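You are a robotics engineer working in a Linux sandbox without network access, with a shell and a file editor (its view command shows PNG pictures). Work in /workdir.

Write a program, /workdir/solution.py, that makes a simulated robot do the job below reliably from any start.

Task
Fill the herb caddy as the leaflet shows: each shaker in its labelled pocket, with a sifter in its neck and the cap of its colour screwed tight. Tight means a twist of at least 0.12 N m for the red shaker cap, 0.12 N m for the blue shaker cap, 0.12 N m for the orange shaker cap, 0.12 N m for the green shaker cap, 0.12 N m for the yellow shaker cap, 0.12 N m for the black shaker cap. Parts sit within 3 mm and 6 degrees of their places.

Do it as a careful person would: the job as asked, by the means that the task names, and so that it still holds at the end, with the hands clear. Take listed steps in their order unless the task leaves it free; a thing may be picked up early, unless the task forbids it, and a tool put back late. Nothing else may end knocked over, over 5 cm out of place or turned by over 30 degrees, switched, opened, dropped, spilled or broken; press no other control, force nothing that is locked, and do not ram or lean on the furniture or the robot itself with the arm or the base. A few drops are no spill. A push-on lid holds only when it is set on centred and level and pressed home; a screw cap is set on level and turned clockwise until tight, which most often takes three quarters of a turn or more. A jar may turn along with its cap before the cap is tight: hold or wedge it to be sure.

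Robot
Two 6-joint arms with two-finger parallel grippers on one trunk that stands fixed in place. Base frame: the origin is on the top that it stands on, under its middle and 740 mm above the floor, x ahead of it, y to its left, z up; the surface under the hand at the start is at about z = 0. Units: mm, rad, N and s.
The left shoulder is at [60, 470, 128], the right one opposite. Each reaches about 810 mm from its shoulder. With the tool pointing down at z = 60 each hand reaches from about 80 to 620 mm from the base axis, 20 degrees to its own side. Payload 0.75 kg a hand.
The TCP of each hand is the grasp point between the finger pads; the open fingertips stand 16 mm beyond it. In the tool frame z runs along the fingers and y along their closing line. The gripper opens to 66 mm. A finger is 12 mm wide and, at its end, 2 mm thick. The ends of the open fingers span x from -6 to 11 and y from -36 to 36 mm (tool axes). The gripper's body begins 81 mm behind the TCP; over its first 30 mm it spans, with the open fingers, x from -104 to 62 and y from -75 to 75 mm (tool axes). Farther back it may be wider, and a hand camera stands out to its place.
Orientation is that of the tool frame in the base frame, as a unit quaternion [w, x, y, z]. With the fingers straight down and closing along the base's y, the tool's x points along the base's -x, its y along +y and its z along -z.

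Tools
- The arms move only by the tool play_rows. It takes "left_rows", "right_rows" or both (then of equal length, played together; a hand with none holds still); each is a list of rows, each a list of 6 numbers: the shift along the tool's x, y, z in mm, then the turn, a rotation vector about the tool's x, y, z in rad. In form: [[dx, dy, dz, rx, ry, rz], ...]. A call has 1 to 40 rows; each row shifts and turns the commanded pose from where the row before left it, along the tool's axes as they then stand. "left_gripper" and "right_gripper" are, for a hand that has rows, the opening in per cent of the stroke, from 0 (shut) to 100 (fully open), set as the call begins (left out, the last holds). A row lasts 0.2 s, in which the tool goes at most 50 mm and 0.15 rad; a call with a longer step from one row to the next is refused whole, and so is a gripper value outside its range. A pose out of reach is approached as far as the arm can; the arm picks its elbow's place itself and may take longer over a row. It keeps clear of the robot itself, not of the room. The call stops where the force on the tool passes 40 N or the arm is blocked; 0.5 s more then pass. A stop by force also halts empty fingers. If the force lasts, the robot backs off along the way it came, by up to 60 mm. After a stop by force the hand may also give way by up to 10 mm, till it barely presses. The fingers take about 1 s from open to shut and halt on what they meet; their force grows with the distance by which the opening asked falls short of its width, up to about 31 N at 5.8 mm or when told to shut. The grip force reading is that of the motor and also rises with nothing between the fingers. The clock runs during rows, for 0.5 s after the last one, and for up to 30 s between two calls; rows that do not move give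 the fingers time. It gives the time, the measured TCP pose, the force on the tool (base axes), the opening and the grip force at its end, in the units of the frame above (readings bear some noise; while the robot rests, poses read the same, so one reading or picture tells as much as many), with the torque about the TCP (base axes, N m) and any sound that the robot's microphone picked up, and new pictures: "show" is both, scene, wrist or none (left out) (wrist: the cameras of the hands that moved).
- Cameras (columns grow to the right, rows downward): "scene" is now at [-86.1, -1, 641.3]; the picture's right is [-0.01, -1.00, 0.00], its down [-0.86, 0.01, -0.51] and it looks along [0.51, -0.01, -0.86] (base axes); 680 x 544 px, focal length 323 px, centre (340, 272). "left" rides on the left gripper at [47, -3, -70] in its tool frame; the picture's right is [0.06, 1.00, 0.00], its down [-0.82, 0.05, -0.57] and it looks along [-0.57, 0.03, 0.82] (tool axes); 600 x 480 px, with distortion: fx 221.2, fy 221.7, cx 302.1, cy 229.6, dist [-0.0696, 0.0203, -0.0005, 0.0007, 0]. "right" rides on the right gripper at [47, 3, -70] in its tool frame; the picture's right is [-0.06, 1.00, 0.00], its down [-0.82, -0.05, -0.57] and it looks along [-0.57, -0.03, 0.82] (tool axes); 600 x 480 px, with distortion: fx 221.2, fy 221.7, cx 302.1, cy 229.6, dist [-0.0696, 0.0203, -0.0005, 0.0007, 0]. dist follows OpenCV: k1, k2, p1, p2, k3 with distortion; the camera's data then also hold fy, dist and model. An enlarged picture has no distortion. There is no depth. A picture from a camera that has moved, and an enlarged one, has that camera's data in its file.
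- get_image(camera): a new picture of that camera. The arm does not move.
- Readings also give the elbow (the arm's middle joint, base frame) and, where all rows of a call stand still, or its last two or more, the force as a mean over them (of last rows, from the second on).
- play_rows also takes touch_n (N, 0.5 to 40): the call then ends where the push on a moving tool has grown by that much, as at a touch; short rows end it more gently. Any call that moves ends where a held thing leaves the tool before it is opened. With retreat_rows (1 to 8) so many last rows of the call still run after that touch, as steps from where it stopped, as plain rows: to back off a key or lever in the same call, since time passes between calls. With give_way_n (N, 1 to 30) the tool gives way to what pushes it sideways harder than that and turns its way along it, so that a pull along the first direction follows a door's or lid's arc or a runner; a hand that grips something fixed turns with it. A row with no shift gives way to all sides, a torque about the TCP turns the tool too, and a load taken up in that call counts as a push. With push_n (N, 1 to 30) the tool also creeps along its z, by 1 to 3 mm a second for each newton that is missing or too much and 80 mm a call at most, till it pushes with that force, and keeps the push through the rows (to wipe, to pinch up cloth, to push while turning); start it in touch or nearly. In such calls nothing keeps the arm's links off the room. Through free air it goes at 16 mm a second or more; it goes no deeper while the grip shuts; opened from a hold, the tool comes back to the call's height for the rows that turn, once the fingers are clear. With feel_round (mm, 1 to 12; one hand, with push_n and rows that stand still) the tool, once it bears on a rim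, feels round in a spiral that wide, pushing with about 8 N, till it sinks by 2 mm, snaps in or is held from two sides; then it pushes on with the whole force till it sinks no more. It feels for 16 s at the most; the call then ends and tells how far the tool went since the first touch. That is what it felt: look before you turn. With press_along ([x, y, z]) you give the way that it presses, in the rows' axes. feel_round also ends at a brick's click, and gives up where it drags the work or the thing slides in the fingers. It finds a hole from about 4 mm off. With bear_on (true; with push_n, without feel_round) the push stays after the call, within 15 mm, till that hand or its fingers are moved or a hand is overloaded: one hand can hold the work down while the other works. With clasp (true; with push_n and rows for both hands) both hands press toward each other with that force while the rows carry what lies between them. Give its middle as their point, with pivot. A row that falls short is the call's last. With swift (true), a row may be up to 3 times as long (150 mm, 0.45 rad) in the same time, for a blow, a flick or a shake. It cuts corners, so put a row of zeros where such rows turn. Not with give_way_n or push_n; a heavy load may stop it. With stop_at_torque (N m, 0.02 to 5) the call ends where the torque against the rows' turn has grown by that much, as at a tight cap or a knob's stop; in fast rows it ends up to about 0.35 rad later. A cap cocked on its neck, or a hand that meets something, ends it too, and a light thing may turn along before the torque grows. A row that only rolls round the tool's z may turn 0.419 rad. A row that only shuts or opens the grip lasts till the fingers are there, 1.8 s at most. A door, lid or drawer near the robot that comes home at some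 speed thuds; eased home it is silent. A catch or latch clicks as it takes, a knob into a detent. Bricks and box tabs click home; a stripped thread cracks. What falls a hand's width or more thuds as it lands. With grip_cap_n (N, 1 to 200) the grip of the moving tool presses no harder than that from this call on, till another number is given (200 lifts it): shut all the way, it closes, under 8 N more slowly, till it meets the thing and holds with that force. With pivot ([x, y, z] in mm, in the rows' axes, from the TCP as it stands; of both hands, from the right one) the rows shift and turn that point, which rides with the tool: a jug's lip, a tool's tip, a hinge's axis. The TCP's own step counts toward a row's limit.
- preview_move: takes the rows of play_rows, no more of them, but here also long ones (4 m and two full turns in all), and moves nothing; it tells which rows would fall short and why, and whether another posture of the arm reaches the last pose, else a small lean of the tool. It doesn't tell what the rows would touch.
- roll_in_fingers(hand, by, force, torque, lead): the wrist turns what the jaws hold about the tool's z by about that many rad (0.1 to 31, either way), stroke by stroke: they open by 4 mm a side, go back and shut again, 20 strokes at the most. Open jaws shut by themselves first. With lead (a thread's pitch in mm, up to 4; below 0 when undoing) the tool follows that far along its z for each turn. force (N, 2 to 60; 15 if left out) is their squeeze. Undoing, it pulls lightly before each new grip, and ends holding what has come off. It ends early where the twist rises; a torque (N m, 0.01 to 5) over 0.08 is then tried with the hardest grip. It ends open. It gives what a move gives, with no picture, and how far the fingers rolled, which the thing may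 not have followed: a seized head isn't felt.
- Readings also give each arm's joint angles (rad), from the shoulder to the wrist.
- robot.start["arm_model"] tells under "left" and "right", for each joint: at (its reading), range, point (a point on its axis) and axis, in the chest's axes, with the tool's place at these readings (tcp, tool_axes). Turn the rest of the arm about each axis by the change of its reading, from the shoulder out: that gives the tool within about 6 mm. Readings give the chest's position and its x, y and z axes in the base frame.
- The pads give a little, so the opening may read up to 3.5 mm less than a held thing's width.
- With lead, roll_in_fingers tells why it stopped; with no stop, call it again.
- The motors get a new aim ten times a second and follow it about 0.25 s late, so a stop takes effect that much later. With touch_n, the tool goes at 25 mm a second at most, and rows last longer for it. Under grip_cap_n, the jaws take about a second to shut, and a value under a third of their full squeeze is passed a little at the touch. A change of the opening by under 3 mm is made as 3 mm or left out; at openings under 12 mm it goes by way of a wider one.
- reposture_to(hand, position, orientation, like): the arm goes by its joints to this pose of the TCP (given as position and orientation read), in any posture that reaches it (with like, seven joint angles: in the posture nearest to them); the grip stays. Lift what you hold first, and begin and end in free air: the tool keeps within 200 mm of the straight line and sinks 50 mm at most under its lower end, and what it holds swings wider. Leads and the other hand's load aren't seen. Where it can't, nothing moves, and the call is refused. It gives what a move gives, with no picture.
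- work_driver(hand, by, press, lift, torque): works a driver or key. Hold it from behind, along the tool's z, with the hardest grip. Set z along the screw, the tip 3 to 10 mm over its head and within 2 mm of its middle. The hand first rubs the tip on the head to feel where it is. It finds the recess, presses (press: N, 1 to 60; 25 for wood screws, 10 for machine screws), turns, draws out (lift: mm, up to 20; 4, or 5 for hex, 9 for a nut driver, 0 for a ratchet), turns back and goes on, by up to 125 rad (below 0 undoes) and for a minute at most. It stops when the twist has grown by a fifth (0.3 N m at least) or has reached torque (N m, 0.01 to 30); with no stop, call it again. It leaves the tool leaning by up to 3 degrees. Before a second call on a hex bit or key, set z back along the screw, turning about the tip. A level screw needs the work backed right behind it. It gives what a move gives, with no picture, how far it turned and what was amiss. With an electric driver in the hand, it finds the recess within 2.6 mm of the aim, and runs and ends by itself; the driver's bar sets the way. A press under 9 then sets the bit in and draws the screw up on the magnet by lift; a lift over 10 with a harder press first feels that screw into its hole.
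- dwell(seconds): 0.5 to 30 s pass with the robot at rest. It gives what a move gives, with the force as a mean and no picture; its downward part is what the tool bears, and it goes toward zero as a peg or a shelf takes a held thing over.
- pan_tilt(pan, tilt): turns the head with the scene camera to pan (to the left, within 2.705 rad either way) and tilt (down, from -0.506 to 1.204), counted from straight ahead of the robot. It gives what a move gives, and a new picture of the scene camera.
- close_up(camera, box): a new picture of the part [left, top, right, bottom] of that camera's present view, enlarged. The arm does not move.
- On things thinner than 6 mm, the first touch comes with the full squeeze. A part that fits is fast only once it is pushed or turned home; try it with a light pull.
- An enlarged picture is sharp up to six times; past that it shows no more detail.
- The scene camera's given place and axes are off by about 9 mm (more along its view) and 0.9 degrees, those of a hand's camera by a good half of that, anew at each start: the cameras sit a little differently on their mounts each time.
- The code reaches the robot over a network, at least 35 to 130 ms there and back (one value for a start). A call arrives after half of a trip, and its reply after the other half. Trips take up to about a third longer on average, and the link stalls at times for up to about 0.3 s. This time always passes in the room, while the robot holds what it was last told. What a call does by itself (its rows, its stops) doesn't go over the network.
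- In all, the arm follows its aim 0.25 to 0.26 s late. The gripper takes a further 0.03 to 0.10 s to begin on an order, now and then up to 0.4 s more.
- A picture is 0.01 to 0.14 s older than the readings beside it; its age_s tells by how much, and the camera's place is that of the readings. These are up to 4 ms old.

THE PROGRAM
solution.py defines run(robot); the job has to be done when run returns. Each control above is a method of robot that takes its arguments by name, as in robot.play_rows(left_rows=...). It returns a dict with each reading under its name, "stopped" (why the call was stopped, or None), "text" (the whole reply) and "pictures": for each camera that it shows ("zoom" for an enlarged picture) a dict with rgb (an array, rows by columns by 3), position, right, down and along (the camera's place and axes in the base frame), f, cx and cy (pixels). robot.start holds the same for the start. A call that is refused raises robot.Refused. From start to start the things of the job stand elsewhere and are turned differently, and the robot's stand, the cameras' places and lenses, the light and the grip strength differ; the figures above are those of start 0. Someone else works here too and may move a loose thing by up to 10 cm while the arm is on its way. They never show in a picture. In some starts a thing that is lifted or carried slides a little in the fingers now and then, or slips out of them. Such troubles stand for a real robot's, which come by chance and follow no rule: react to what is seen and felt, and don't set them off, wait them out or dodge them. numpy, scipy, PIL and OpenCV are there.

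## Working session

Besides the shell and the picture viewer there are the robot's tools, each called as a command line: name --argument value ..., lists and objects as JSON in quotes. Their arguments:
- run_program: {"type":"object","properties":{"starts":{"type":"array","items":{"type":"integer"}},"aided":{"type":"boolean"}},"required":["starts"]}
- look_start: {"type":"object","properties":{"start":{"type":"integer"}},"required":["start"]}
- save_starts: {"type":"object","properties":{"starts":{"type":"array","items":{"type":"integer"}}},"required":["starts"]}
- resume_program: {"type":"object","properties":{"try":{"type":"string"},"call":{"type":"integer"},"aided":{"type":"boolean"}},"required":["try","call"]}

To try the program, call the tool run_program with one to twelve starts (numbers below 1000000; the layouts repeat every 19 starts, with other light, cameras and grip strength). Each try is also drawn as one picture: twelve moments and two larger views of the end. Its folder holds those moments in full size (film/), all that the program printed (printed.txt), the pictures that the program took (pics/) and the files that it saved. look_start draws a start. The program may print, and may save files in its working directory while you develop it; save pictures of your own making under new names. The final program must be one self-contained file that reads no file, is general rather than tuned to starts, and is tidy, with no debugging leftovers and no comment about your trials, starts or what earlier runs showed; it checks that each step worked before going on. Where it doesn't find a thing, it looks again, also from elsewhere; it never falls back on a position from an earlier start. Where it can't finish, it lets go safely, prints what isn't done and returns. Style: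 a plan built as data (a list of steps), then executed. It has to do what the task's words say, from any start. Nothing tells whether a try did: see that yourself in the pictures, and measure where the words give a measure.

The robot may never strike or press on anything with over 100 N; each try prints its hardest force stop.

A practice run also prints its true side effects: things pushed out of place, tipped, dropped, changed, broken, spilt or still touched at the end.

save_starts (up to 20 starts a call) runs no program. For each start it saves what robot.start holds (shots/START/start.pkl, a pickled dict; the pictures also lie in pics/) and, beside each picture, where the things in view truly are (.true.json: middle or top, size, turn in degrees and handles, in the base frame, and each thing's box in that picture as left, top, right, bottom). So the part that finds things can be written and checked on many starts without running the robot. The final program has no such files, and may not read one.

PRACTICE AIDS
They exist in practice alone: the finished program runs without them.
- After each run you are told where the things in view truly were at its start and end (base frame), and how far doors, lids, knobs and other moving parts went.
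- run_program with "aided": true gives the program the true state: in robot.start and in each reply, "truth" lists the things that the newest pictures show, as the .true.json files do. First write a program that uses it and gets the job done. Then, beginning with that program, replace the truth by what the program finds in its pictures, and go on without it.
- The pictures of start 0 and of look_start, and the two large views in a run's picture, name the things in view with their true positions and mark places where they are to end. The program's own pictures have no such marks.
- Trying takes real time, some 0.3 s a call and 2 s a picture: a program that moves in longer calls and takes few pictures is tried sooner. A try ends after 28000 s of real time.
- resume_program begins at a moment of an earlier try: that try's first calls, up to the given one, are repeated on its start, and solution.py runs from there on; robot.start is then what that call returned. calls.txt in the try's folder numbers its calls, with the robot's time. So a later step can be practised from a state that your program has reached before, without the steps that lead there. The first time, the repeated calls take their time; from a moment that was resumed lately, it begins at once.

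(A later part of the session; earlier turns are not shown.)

```bash
cd /workdir && cp solution.py /tmp/solution_final3.py && cp -r src /tmp/src_ctx_l0 && sed -n 1,620p solution.py
```

```text
"""Fills the herb caddy as its leaflet shows: shakers, then sifters, then caps.

Lengths are in mm and angles in rad.  A pose is a 4 x 4 matrix.  The world frame is the
base frame as the scene camera sees it; both arms are calibrated to it on the caddy's labels.
"""
import copy
from collections import deque, namedtuple
from contextlib import suppress

import cv2
import numpy as np
from scipy.optimize import least_squares
from scipy.spatial.transform import Rotation

# ------------------------------------------------------------------ the things

# The leaflet's view from above: each pocket's middle in the caddy's frame.
POCKETS = {"green": (-76, 48), "red": (0, 48), "orange": (76, 48),
           "yellow": (-76, -34), "black": (0, -34), "blue": (76, -34)}
CADDY_HALF, CADDY_TOP, POCKET_FLOOR = np.array([120.0, 85.0]), 34.0, 12.0
LABEL_HALF, LABEL_SHIFT = np.array([28.0, 8.0]), np.array([0.0, -37.6])
SHAKER_HALF, SHAKER_TOP, SHAKER_CORNER, BAND = 21.15, 74.0, 7.2, (26.4, 52.4)
HERB_HALF, HERB_CORNER, HERB_FOOT, HERB_TOP = 18.6, 7.5, 4.5, 55.4
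SIFTER_RADIUS, SIFTER_TOP, SIFTER_BEVEL = 17.8, 14.0, 1.1
HOLE_RADIUS, HOLE_RING, PLATE, PLUG_RADIUS, PLUG_BORE, PLUG_TOP = 2.0, 8.43, 2.0, 14.0, 12.4, 6.0
CAP_RADIUS, CAP_BORE, CAP_TOP, CAP_BEVEL, THREAD_PITCH = 21.9, 19.5, 22.4, 1.5, 4.0
# How high a sifter's foot stands in its shaker, which is also where a cap meets the thread; and a tight cap's.
NECK, SCREWED_DOWN = 68.0, 63.0


class Trouble(Exception):
    """A step cannot be finished."""


# ------------------------------------------------------------------ geometry

UP = np.array([0.0, 0.0, 1.0])
DOWN = np.diag([-1.0, 1.0, -1.0])


def turn(vector):
    return Rotation.from_rotvec(vector).as_matrix()


def turn_of(rotation):
    return Rotation.from_matrix(rotation).as_rotvec()


def pose(rotation=None, place=(0, 0, 0)):
    T = np.eye(4)
    if rotation is not None:
        T[:3, :3] = rotation
    T[:3, 3] = place
    return T


def inverse(T):
    return pose(T[:3, :3].T, -T[:3, :3].T @ T[:3, 3])


def carried(T, points):
    return np.asarray(points, float) @ T[:3, :3].T + T[:3, 3]


def nudge(step):
    """The pose given by a shift and a rotation vector."""
    return pose(turn(step[3:]), step[:3])


def nudge_of(T):
    return np.r_[T[:3, 3], turn_of(T[:3, :3])]


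def shifted(T, by):
    return pose(None, by) @ T


def raised(T, z):
    """The same pose, at this height at least."""
    return shifted(T, max(z - T[2, 3], 0) * UP)


def way_between(T, target):
    """The shift and the turn, in world axes, that lead from one pose to another."""
    return np.r_[target[:3, 3] - T[:3, 3], turn_of(target[:3, :3] @ T[:3, :3].T)]


def standing(place, yaw=0.0):
    """The pose of an upright thing whose foot is at this place."""
    return pose(turn(yaw * UP), place)


def pointing_down(place, yaw):
    """A vertical tool pose; its camera looks along the heading yaw."""
    return pose(turn(yaw * UP) @ DOWN, place)


def yaw_of(T):
    """The heading of a thing, or of a tool that points down."""
    return float(np.arctan2(-T[0, 1], T[1, 1]))


def tilt_of(T):
    return float(np.arccos(np.clip(abs(T[2, 2]), 0, 1)))


def slant_of(T):
    """How far a thing is from upright; pi when it is upside down."""
    return float(np.arccos(np.clip(T[2, 2], -1, 1)))


def about(point, rotation):
    """The motion that turns things round a point."""
    return pose(rotation, point - rotation @ point)


def wrapped(angle, period=2 * np.pi):
    return (angle + period / 2) % period - period / 2


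def heading(angle):
    """Level unit vectors for one angle or for many."""
    angle = np.asarray(angle, float)
    return np.stack([np.cos(angle), np.sin(angle), 0 * angle], -1)


def bearing(vector):
    return float(np.arctan2(vector[1], vector[0]))


def apart(a, b):
    """The level distance between places."""
    return np.linalg.norm(np.asarray(a)[..., :2] - np.asarray(b)[..., :2], axis=-1)


def at_height(flat, z):
    flat = np.asarray(flat, float)[..., :2]
    return np.concatenate([flat, np.full(flat.shape[:-1] + (1,), z)], -1)


def grid(xs, ys):
    return np.stack(np.meshgrid(xs, ys, indexing="ij"), -1).astype(float)


def ramp(value, low, high):
    return np.clip((value - low) / (high - low), 0, 1)


# ------------------------------------------------------------------ pictures

TABLE_RGB = np.array([200.0, 175.0, 135.0])
# hue, its tolerance, least saturation
TINTS = {"red": (0, 10, 0.42), "orange": (25, 7, 0.58), "yellow": (51, 7, 0.55),
         "green": (128, 26, 0.25), "blue": (218, 16, 0.42)}


def hsv_of(rgb):
    flat = np.ascontiguousarray(rgb, np.float32).reshape(1, -1, 3) / 255
    return np.moveaxis(cv2.cvtColor(flat, cv2.COLOR_RGB2HSV).reshape(np.shape(rgb)), -1, 0)


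def likeness(kind, rgb):
    """How much each colour is of a kind, from 0 to 1."""
    if kind == "any":
        return np.ones(np.shape(rgb)[:-1])
    if kind.startswith("not "):
        return 1 - likeness(kind[4:], rgb)
    hue, saturation, value = hsv_of(rgb)

    def near(middle, tolerance):
        return ramp(-np.abs(wrapped(hue - middle, 360)), -1.6 * tolerance, -0.8 * tolerance)

    if kind == "black":
        return ramp(-value, -0.5, -0.4) * ramp(-saturation * value, -0.13, -0.09)
    if kind == "white":
        return ramp(-saturation, -0.25, -0.15) * ramp(value, 0.2, 0.3)
    if kind == "table":
        return np.maximum(likeness("wood", rgb), ramp(value, 0.86, 0.92) * ramp(-saturation, -0.3, -0.2))
    if kind == "wood":
        return (near(38, 11) * ramp(saturation, 0.13, 0.2) * ramp(-saturation, -0.72, -0.62)
                * ramp(value, 0.25, 0.35))
    middle, tolerance, least = TINTS[kind]
    return near(middle, tolerance) * ramp(saturation, least - 0.05, least + 0.08) * ramp(value, 0.1, 0.16)


def meeting(inner, outer, within, beyond):
    """How well the colours on the two sides of an edge are of the kinds expected there.

    Three kinds are relative to the outer side: "dark", "bright", and "slate", which is darker or bluer.
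    """
    if inner not in ("dark", "bright", "slate"):
        return likeness(inner, within) * likeness(outer, beyond)
    rise = np.log((beyond.mean(-1) + 8) / (within.mean(-1) + 8))
    if inner == "slate":
        warmth, outer_warmth = (np.log((rgb[..., 0] + 8) / (rgb[..., 2] + 8)) for rgb in (within, beyond))
        return ramp(rise + outer_warmth - warmth, 0.05, 0.3) * ramp(-warmth, -0.3, -0.15)
    return ramp(rise if inner == "dark" else -rise, 0.05, 0.3)


def balanced(rgb, gains=(1, 1, 1)):
    """A picture times its gains, in which overexposed wood and orange have their red back."""
    red, green, blue = np.moveaxis(np.asarray(rgb, np.float32) * np.asarray(gains, np.float32), -1, 0)
    hue = np.where(blue > 0.55 * green, 40, np.where(green - blue < 0.72 * (red - blue), 27, 60))
    restored = np.maximum(red, blue + (green - blue) * 60 / hue).astype(np.float32)
    return np.stack([np.where(rgb[..., 0] >= 244, restored, red), green, blue], -1)


def balance_of(rgb):
    """The gains that give the wood in a picture its standard colour; None if little wood shows."""
    some = balanced(rgb[::4, ::4])
    hue, saturation, value = hsv_of(some)
    wood = (hue > 20) & (hue < 70) & (saturation > 0.1) & (saturation < 0.55) & (value > 0.3) & (some[..., 1] < 250)
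    return TABLE_RGB / np.median(some[wood], 0) if wood.mean() > 0.06 else None


def camera_pose(picture):
    u, _, v = np.linalg.svd(np.array([picture["right"], picture["down"], picture["along"]], float).T)
    return pose(u @ v, picture["position"])


class View:
    """A colour-balanced picture, its camera's pose, and a mask of what is known to be in the way."""

    def __init__(self, picture, camera, gains):
        self.image = balanced(picture["rgb"], gains)
        glare = ramp(picture["rgb"].min(2, keepdims=True).astype(np.float32), 205, 240)
        self.image += glare * (self.image.max(2, keepdims=True) - self.image)
        self.focal = np.array([picture["f"], picture.get("fy", picture["f"])], float)
        self.centre = np.array([picture["cx"], picture["cy"]], float) - 0.5
        self.distortion = picture.get("dist")
        self.camera = camera
        self.size = np.array(self.image.shape[1::-1])
        self.clear = np.ones(self.image.shape[:2], np.float32)
        self.maps = {}

    def pixels_of(self, local):
        """Pixels of points given in the camera's frame."""
        flat = local[..., :2] / np.maximum(local[..., 2:], 1.0)
        if self.distortion is not None:
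            k1, k2, p1, p2, k3 = self.distortion
            x, y = np.moveaxis(np.clip(flat, -4, 4), -1, 0)
            r2 = np.minimum(x * x + y * y, 4.5)
            k = 1 + r2 * (k1 + r2 * (k2 + r2 * k3))
            flat = np.stack([x * k + 2 * p1 * x * y + p2 * (r2 + 2 * x * x),
                             y * k + p1 * (r2 + 2 * y * y) + 2 * p2 * x * y], -1)
        return np.clip(flat * self.focal + self.centre, -20000, 20000)

    def pixels(self, points):
        return self.pixels_of(carried(inverse(self.camera), points))

    def sample(self, pixels, image=None):
        image = self.image if image is None else image
        flat = pixels.reshape(-1, 2).astype(np.float32)
        rows = np.vstack([flat, np.zeros((512 - len(flat) % 512, 2), np.float32)]).reshape(-1, 512, 2)
        values = cv2.remap(image, rows, None, cv2.INTER_LINEAR, borderMode=cv2.BORDER_CONSTANT)
        return values.reshape((-1,) + image.shape[2:])[:len(flat)].reshape(pixels.shape[:-1] + image.shape[2:])

    def share(self, kind, points):
        """How much the picture shows this kind of colour at each point."""
        if kind not in self.maps:
            self.maps[kind] = likeness(kind, cv2.GaussianBlur(self.image, (0, 0), 0.7)).astype(np.float32)
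        pixels = self.pixels(points)
        return self.sample(pixels, self.maps[kind]) * self.sample(pixels, self.clear)

    def shows(self, points):
        return self.sample(self.pixels(points), self.clear) > 0.99

    def without(self, bodies):
        """The same view with convex bodies, each given by points, masked."""
        view = copy.copy(self)
        view.clear = self.clear.copy()
        for points in bodies:
            local = carried(inverse(self.camera), points)
            if local[:, 2].min() > 3:
                hull = cv2.convexHull(np.round(self.pixels_of(local)).astype(np.int32))
                cv2.fillConvexPoly(view.clear, hull, 0)
                cv2.polylines(view.clear, [hull], True, 0, 5)
        return view

    def box_round(self, points):
        """The part of the picture that holds these points, as close_up takes it."""
        pixels = self.pixels(points).reshape(-1, 2)
        low, high = np.clip(pixels.min(0), 0, self.size - 20), np.clip(pixels.max(0), 20, self.size)
        return [int(low[0]), int(low[1]), int(np.ceil(high[0])), int(np.ceil(high[1]))]


# ------------------------------------------------------------------ outlines

# Points on an edge, its direction there, a direction to its outer side, the colours on both sides,
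# and how many pixels from the edge these are read at least.
Edge = namedtuple("Edge", "points along out inner outer margin", defaults=[1.5])


def circle(radius, z, count=40):
    out = heading(np.arange(count) * 2 * np.pi / count)
    return radius * out + z * UP, out


def rounded_square(half, corner, z):
    """Points round a square with round corners, and their outward normals."""
    straight = half - corner
    bend = heading(np.radians([15, 35, 55, 75]))
    side = np.array([[half, y, 0] for y in np.linspace(-straight, straight, 11)])
    points = np.vstack([side, [straight, straight, 0] + corner * bend])
    out = np.vstack([np.tile([1.0, 0, 0], (len(side), 1)), bend])
    quarters = [turn(k * np.pi / 2 * UP).T for k in range(4)]
    return np.vstack([points @ q for q in quarters]) + z * UP, np.vstack([out @ q for q in quarters])


def facing(points, out, eye):
    """The cosine between a wall's normal and the way to the eye."""
    way = eye - points
    return np.sum(out * way, 1) / np.linalg.norm(way, axis=1)


def flanks(points, out, eye, heights, inner, outer):
    """The two upright edges along which a wall of this cross-section ends for the eye."""
    across = np.cross(UP, eye) / max(np.hypot(*eye[:2]), 1e-6)
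    way = points[:, :2] - eye[:2]
    angle = np.arctan2(way @ across[:2], way @ -eye[:2] / max(np.hypot(*eye[:2]), 1e-6))
    if np.ptp(angle) > 2.2:
        return []
    ends = [angle.argmin(), angle.argmax()]
    return [Edge(at_height(points[i], 0) + np.outer(heights, UP), np.tile(UP, (len(heights), 1)),
                 np.tile(out[i], (len(heights), 1)), inner, outer) for i in ends]


def caddy_outline(eye, colour=None):
    edges = []
    for name, pocket in POCKETS.items():
        rim = ([(x, s * LABEL_HALF[1], 0, s) for s in (-1, 1) for x in np.linspace(-26, 26, 14)]
               + [(s * LABEL_HALF[0], y, s, 0) for s in (-1, 1) for y in np.linspace(-6, 6, 6)])
        rim = np.array(rim, float)
        out = at_height(rim[:, 2:], 0)
        edges.append(Edge(at_height(rim[:, :2] + pocket + LABEL_SHIFT, CADDY_TOP),
                          np.cross(UP, out), out, name, "wood", 2.0))
    return edges


def shaker_outline(eye, colour):
    """The band's edges where it faces the eye, and the herbs: their top from above, their foot from the side."""
    side_on = eye[2] - HERB_TOP < 0.6 * np.hypot(*eye[:2])
    sides = ("slate" if side_on else "dark", "bright") if colour == "black" else (colour, "not " + colour)
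    points, out = rounded_square(SHAKER_HALF, SHAKER_CORNER, 0)
    along = np.cross(UP, out)
    edges = flanks(points, out, eye, np.linspace(BAND[0] + 3, BAND[1] - 3, 8), *sides)
    for z, way in zip(BAND, (-UP, UP)):
        seen = facing(points + z * UP, out, eye) > 0.1
        edges.append(Edge(points[seen] + z * UP, along[seen], np.tile(way, (seen.sum(), 1)), *sides))
    if side_on:
        points = rounded_square(HERB_HALF, HERB_CORNER, HERB_FOOT)[0]
        seen = facing(points, out, eye) * np.sign(eye[2] - HERB_FOOT) > 0.1
        sides = sides if colour == "black" else ("any", "any")
        return [*edges, *flanks(points, out, eye, np.linspace(HERB_FOOT + 3, BAND[0] - 3, 6), *sides),
                Edge(points[seen], along[seen], np.tile(-UP, (seen.sum(), 1)), *sides)]
    seen = np.abs(facing(points + BAND[1] * UP, out, eye) + 0.14) < 0.14
    edges.append(Edge(points[seen] + BAND[1] * UP, along[seen], out[seen], "dark", "bright"))
    points, out = rounded_square(HERB_HALF, HERB_CORNER, HERB_TOP)
    seen = facing(points, out, eye) > -0.25
    return edges + [Edge(points[seen], along[seen], out[seen], "bright", "dark")]


def ring(radius, z, count, seen, rise, inner, outer):
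    """The part of a circle that `seen` picks by its points and normals; `rise` tips its outer side up."""
    points, out = circle(radius, z, count)
    picked = seen(points, out)
    return Edge(points[picked], np.cross(UP, out[picked]), out[picked] + rise * UP, inner, outer)


def rim_outline(eye, radius, top, bevel, inner, outer, count):
    """A disc's bevelled rim: its silhouette, and the bevel's lower edge where the wall faces the eye."""
    if eye[2] < top:
        return [ring(radius - bevel / 2, top - bevel / 4, count,
                     lambda *wall: facing(*wall, eye) > 0.05, 1, inner, outer)]
    rim, out = circle(radius, top - bevel, count)
    near = facing(rim, out, eye)
    rim += np.where(facing(rim, out + UP, eye)[:, None] < 0, bevel * (UP - out), 0)
    return [Edge(rim[seen], np.cross(UP, out[seen]), way[seen], inner, beyond)
            for seen, way, beyond in ((near < 0, out, outer), (near > 0.08, out - UP, "any"))]


def underside_outline(eye, radius, z, count, inner, outer):
    """The silhouette of a disc's lower edge."""
    side = np.sign(eye[2] - z)
    return ring(radius, z, count, lambda *wall: side * facing(*wall, eye) > 0.05, -1, inner, outer)


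def mouth_outline(eye, radius, count):
    """The edge between a hollow's shadow and the bright rim round it, if the eye looks into it."""
    return ring(radius, 0, count, lambda points, out: points[:, 2] > eye[2], 0, "dark", "bright")


def sifter_outline(eye, colour=None):
    points, out = circle(HOLE_RADIUS, SIFTER_TOP - PLATE * (eye[2] < SIFTER_TOP), 10)
    points = (np.vstack([np.zeros(3), circle(HOLE_RING, 0, 6)[0]])[:, None] + points).reshape(-1, 3)
    out = np.tile(out, (7, 1))
    edges = rim_outline(eye, SIFTER_RADIUS, SIFTER_TOP, SIFTER_BEVEL, "white", "any", 32)
    if eye[2] - SIFTER_TOP > 0.4 * np.hypot(*eye[:2]):
        return [Edge(points, np.cross(UP, out), out, "any", "white"), *edges]
    at_mouth = points + (eye - points) * points[:, 2:] / np.maximum(points[:, 2:] - eye[2], 1)
    seen = apart(at_mouth, np.zeros(2)) < PLUG_BORE - 1
    for radius, heights in ((SIFTER_RADIUS, np.linspace(7, 12.5, 5)), (PLUG_RADIUS, np.linspace(1.5, 5, 3))):
        edges += flanks(*circle(radius, 0, 72), eye, heights, "white", "any")
    return [Edge(points[seen], np.cross(UP, out[seen]), out[seen], "any", "white"), *edges,
            underside_outline(eye, SIFTER_RADIUS, PLUG_TOP, 32, "white", "any"),
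            underside_outline(eye, PLUG_RADIUS, 0, 32, "white", "any"), mouth_outline(eye, PLUG_BORE, 32)]


def cap_outline(eye, colour):
    """A cap is glossy: at its foot any colour will do, and from close by a black one is merely dark."""
    sides = ("dark", "bright") if colour == "black" and np.linalg.norm(eye) < 125 else (colour, "not " + colour)
    return [*flanks(*circle(CAP_RADIUS, 0, 72), eye, np.linspace(3, CAP_TOP - 4, 6), *sides),
            underside_outline(eye, CAP_RADIUS, 0.9, 72, "any", "any" if sides[0] == "dark" else sides[1]),
            mouth_outline(eye, CAP_BORE, 48), *rim_outline(eye, CAP_RADIUS, CAP_TOP, CAP_BEVEL, *sides, 72)]


Kind = namedtuple("Kind", "outline top width symmetry")
KINDS = {"caddy": Kind(caddy_outline, CADDY_TOP, 2 * CADDY_HALF[0], 2 * np.pi),
         "shaker": Kind(shaker_outline, SHAKER_TOP, 2 * SHAKER_HALF, np.pi / 2),
         "sifter": Kind(sifter_outline, SIFTER_TOP, 2 * SIFTER_RADIUS, np.pi / 3),
         "cap": Kind(cap_outline, CAP_TOP, 2 * CAP_RADIUS, None)}


def body_of(kind):
    """Points that span a thing, in its own frame."""
    if kind == "caddy":
        return np.vstack([at_height(grid([-1, 1], [-1, 1]).reshape(-1, 2) * CADDY_HALF, z) for z in (0, CADDY_TOP)])
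    if kind == "shaker":
        return np.vstack([rounded_square(SHAKER_HALF, SHAKER_CORNER, z)[0] for z in (0, 64)]
                         + [circle(18, SHAKER_TOP, 16)[0]])
    if kind == "sifter":
        rings = (PLUG_RADIUS, 0), (SIFTER_RADIUS, PLUG_TOP), (SIFTER_RADIUS, SIFTER_TOP)
        return np.vstack([circle(radius, z, 24)[0] for radius, z in rings])
    return np.vstack([circle(CAP_RADIUS, z, 24)[0] for z in (0, CAP_TOP)])


# ------------------------------------------------------------------ fitting an outline

# seen: the share of the edge points in view that were found; count: how many that is;
# firmness: the information that the picture gave on a nudge of the pose.
Fit = namedtuple("Fit", "pose seen count firmness")


def trace(view, T, edge, reach):
    """Looks across an edge, `reach` mm to each side, for where its two colours meet."""
    points = carried(T, edge.points)
    here = view.pixels(points)
    along = view.pixels(points + 0.1 * edge.along @ T[:3, :3].T) - here
    normal = along[:, ::-1] * [1, -1] / (np.linalg.norm(along, axis=1, keepdims=True) + 1e-9)
    normal *= np.sign(np.sum(normal * (view.pixels(points + 0.1 * edge.out @ T[:3, :3].T) - here), 1))[:, None]
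    scale = view.focal[0] / max(np.mean(carried(inverse(view.camera), points)[:, 2]), 20.0)
    span = max(reach * scale, 1.5)
    step = max(0.5, span / 24)
    side = int(np.ceil(max(edge.margin, 0.45 * scale) / step))
    half = int(np.ceil(span / step))
    offsets = step * np.arange(-half - side - 2, half + side + 3)
    across = here[:, None] + offsets[None, :, None] * normal[:, None]
    colours, clear = view.sample(across), view.sample(across, view.clear) > 0.99
    change = np.linalg.norm(np.gradient(colours, axis=1), axis=2)
    at = np.arange(side + 2, len(offsets) - side - 2)
    merit = (meeting(edge.inner, edge.outer, colours[:, at - side], colours[:, at + side])
             * clear[:, at - side] * clear[:, at + side]
             * (change[:, at] >= change[:, at - 1]) * (change[:, at] >= change[:, at + 1]))
    jump = np.linalg.norm(colours[:, at + side] - colours[:, at - side], axis=2)
    score = merit * np.minimum(jump, 50) * (1 - 0.5 * (offsets[at] / (span + step)) ** 2)
    best, rows = score.argmax(1), np.arange(len(points))
    peak = at[best][:, None] + np.arange(-2, 3)
    weight = change[rows[:, None], peak] ** 2 + 1e-6
    offset = np.sum(weight * offsets[peak], 1) / weight.sum(1)
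    found = (merit[rows, best] > 0.25) & (jump[rows, best] > (6 if edge.inner == "slate" else 10))
    middle = len(offsets) // 2
    visible = clear[:, middle - side] & clear[:, middle + side]
    return here + offset[:, None] * normal, normal, found, visible, np.full(len(points), scale)


def fit_outline(view, kind, colour, guess, doubt, reaches, frame=None):
    """Fits a thing's pose to its edges, looking for them ever nearer to where they are expected.

    doubt gives how far the pose may lie from the guess, as a nudge in a given frame or else in the thing's own.
    """
    own = np.eye(4) if frame is None else inverse(frame) @ guess
    scaled = np.block([[own[:3, :3], np.cross(own[:3, 3], own[:3, :3].T).T], [np.zeros((3, 3)), own[:3, :3]]])
    scaled /= np.asarray(doubt, float)[:, None]
    T, prior = guess, scaled.T @ scaled
    for reach in reaches:
        edges = KINDS[kind].outline(carried(inverse(T), view.camera[:3, 3]), colour)
        traces = [(edge.points,) + trace(view, T, edge, reach) for edge in edges if len(edge.points)]
        points, target, normal, found, visible, scale = (np.concatenate(part) for part in zip(*traces))
        if found.sum() < 8:
            return Fit(guess, 0.0, 0, np.zeros((6, 6)))

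        def misses(at):
            return np.sum((target - view.pixels(carried(at, points))) * normal, 1)

        for _ in range(3):
            miss = misses(T)
            steps = np.diag([0.02] * 3 + [0.0004] * 3)
            slope = np.stack([(miss - misses(T @ nudge(step))) / step.sum() for step in steps], 1)
            noise = np.maximum(0.4, 0.12 * scale)
            spread = max(1.0, 1.2 * np.median(np.abs(miss / noise)[found]))
            weight = found / (1 + (miss / noise / spread / 2.5) ** 2) ** 2 / (noise * spread) ** 2
            weight *= min(1.0, 40 / found.sum())
            firmness = slope.T @ (slope * weight[:, None])
            pull = prior @ nudge_of(inverse(guess) @ T)
            T = T @ nudge(np.linalg.solve(firmness + prior, slope.T @ (weight * miss) - pull))
    good = found & (np.abs(misses(T)) < np.maximum(0.9, 0.45 * scale))
    return Fit(T, good.sum() / max(visible.sum(), good.sum(), 1), int(good.sum()), firmness)


# ------------------------------------------------------------------ finding things

def peaks(score, places, least, spacing, most):
    """The indices of the best scores that lie at least `spacing` apart."""
    order = np.argsort(-score, axis=None)[:4000]
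    order = order[score.ravel()[order] > least]
    flat, chosen = places.reshape(-1, places.shape[-1]), []
    while len(order) and len(chosen) < most:
        chosen.append(order[0])
        order = order[np.hypot(*(flat[order, :2] - flat[order[0], :2]).T) > spacing]
    return chosen


def spot_caddy(view, colour, low, high, foot):
    """Rough poses of the caddy: where labels of the right colours lie in bare wood."""
    cell, border = 2, 70
    places = grid(np.arange(low[0] - cell * border, high[0] + cell * border, cell),
                  np.arange(low[1] - cell * border, high[1] + cell * border, cell))
    top = at_height(places, foot + CADDY_TOP)
    maps = {kind: cv2.blur(view.share(kind, top), (3, 3)) for kind in (*POCKETS, "wood")}
    inner = places[border:-border, border:-border]

    def layer(kind, offset):
        i, j = border + np.round(offset / cell).astype(int)
        return maps[kind][i:i + inner.shape[0], j:j + inner.shape[1]]

    yaws = np.radians(np.arange(0, 360, 4))
    scores = []
    for yaw in yaws:
        rotation, score = turn(yaw * UP)[:2, :2], 0
        for name, pocket in POCKETS.items():
            for x in (-22, 0, 22):
                middle = pocket + LABEL_SHIFT + [x, 0]
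                ink = sum(layer(name, rotation @ (middle + [0, y])) for y in (-5, 5))
                wood = np.minimum(*(layer("wood", rotation @ (middle + [0, y])) for y in (-11, 11)))
                score = score + ink * (0.2 + wood)
        scores.append(score)
    best, score = np.argmax(scores, 0), np.max(scores, 0)
    return [standing(at_height(inner.reshape(-1, 2)[i], foot), yaws[best.ravel()[i]])
            for i in peaks(score, inner, max(2.0, 0.6 * score.max()), 30, 3)]


def spot_shaker(view, colour, low, high, foot):
    """Rough poses of a shaker: where its band shows on the faces that are turned to the camera."""
    places = at_height(grid(np.arange(low[0], high[0], 3), np.arange(low[1], high[1], 3)).reshape(-1, 2), foot)
    way = view.camera[:3, 3] - places
    front = places + SHAKER_HALF * heading(np.arctan2(way[:, 1], way[:, 0]))
    places = places[sum(view.share(colour, front + z * UP) for z in (BAND[0] + 4, BAND[1] - 4)) > 1]
    if not len(places):
        return []
    yaws = np.radians(np.arange(0, 90, 10))
    points, out = (part[::2] for part in rounded_square(SHAKER_HALF, SHAKER_CORNER, 0))
    herbs = 0.5 if colour == "black" else -1
    layers = ((BAND[0] - 4, herbs), (BAND[0] + 3, 1), (BAND[1] - 3, 1), (BAND[1] + 5, herbs))
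    scores = []
    for yaw in yaws:
        wall, normal = (part @ turn(yaw * UP).T for part in (points, out))
        wall = places[:, None] + wall
        way = view.camera[:3, 3] - wall - np.mean(BAND) * UP
        slant = np.sum(way * normal, 2) / np.linalg.norm(way, axis=2)
        front, behind = ramp(slant, 0.05, 0.4), slant < 0.1
        band = sum(weight * view.share(colour, wall + z * UP) for z, weight in layers)
        beyond = 1 - view.share("not " + colour, wall + 4 * normal + BAND[1] * UP)
        scores.append(np.sum(band * front, 1) / (front.sum(1) + 1) / (2 + max(2 * herbs, 0))
                      - np.sum(beyond * behind, 1) / (behind.sum(1) + 1))
    best, score = np.argmax(scores, 0), np.max(scores, 0)
    return [standing(places[i], yaws[best[i]] + twist)
            for i in peaks(score, places, 0.2, 6, 8) for twist in (0, np.pi / 4)]


def spot_sifter(view, colour, low, high, foot):
    """Rough poses of sifters: where the pattern of holes shows in white."""
    cell, half = 0.7, 17
    places = grid(np.arange(low[0] - 12, high[0] + 12, cell), np.arange(low[1] - 12, high[1] + 12, cell))
    points = at_height(places, foot + SIFTER_TOP)
    rgb = cv2.GaussianBlur(view.sample(view.pixels(points)), (0, 0), 0.6)
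    plate = cv2.medianBlur(np.clip(0.8 * rgb, 0, 255).astype(np.uint8), 13)
    spots = np.minimum(np.linalg.norm(0.8 * rgb - plate, axis=2), 40).astype(np.float32)
    patch = grid(*[cell * np.arange(-half, half + 1)] * 2)
    yaws = np.radians(np.arange(0, 60, 7.5))
    scores = []
    for yaw in yaws:
        holes = np.vstack([np.zeros(3), HOLE_RING * heading(yaw + np.arange(6) * np.pi / 3)])[:, :2]
        pattern = 1 - ramp(np.linalg.norm(patch[:, :, None] - holes, axis=3).min(2), 1.3, 3.0)
        scores.append(cv2.matchTemplate(spots, pattern.astype(np.float32), cv2.TM_CCOEFF_NORMED))
    inner = np.s_[half:-half, half:-half]
    white = cv2.blur(view.share("white", points), (2 * half, 2 * half))[inner]
    best, score = np.argmax(scores, 0), np.max(scores, 0) * ramp(white, 0.3, 0.55)
    return [standing(at_height(places[inner].reshape(-1, 2)[i], foot), yaws[best.ravel()[i]])
            for i in peaks(score, places[inner], 0.5, 25, 12)]


def spot_cap(view, colour, low, high, foot):
    """Rough poses of a cap: where a disc of its colour ends on the side away from the camera."""
    places = at_height(grid(np.arange(low[0], high[0], 2), np.arange(low[1], high[1], 2)).reshape(-1, 2), foot)
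    places = places[view.share(colour, places + CAP_TOP * UP) > 0.5]
    if not len(places):
        return []
    disc = np.vstack([circle(18, CAP_TOP, 16)[0], circle(9, CAP_TOP, 6)[0]])
    away = places - view.camera[:3, 3]
    beyond = 26 * heading(np.arctan2(away[:, 1], away[:, 0])[:, None] + np.radians(np.arange(-100, 101, 20)))
    score = (view.share(colour, places[:, None] + disc).mean(1)
             - view.share(colour, places[:, None] + beyond + CAP_TOP * UP).mean(1))
    return [standing(places[i]) for i in peaks(score, places, 0.5, 25, 4)]


SPOTTERS = {"caddy": spot_caddy, "shaker": spot_shaker, "sifter": spot_sifter, "cap": spot_cap}
LEAST_SEEN = {"caddy": 0.45, "shaker": 0.48, "sifter": 0.6, "cap": 0.45}
CLEARLY_SEEN = {"shaker": 0.62, "sifter": 0.85, "cap": 0.8}
# A thing that slants by more than this has fallen over.
LEANING = 0.45
```

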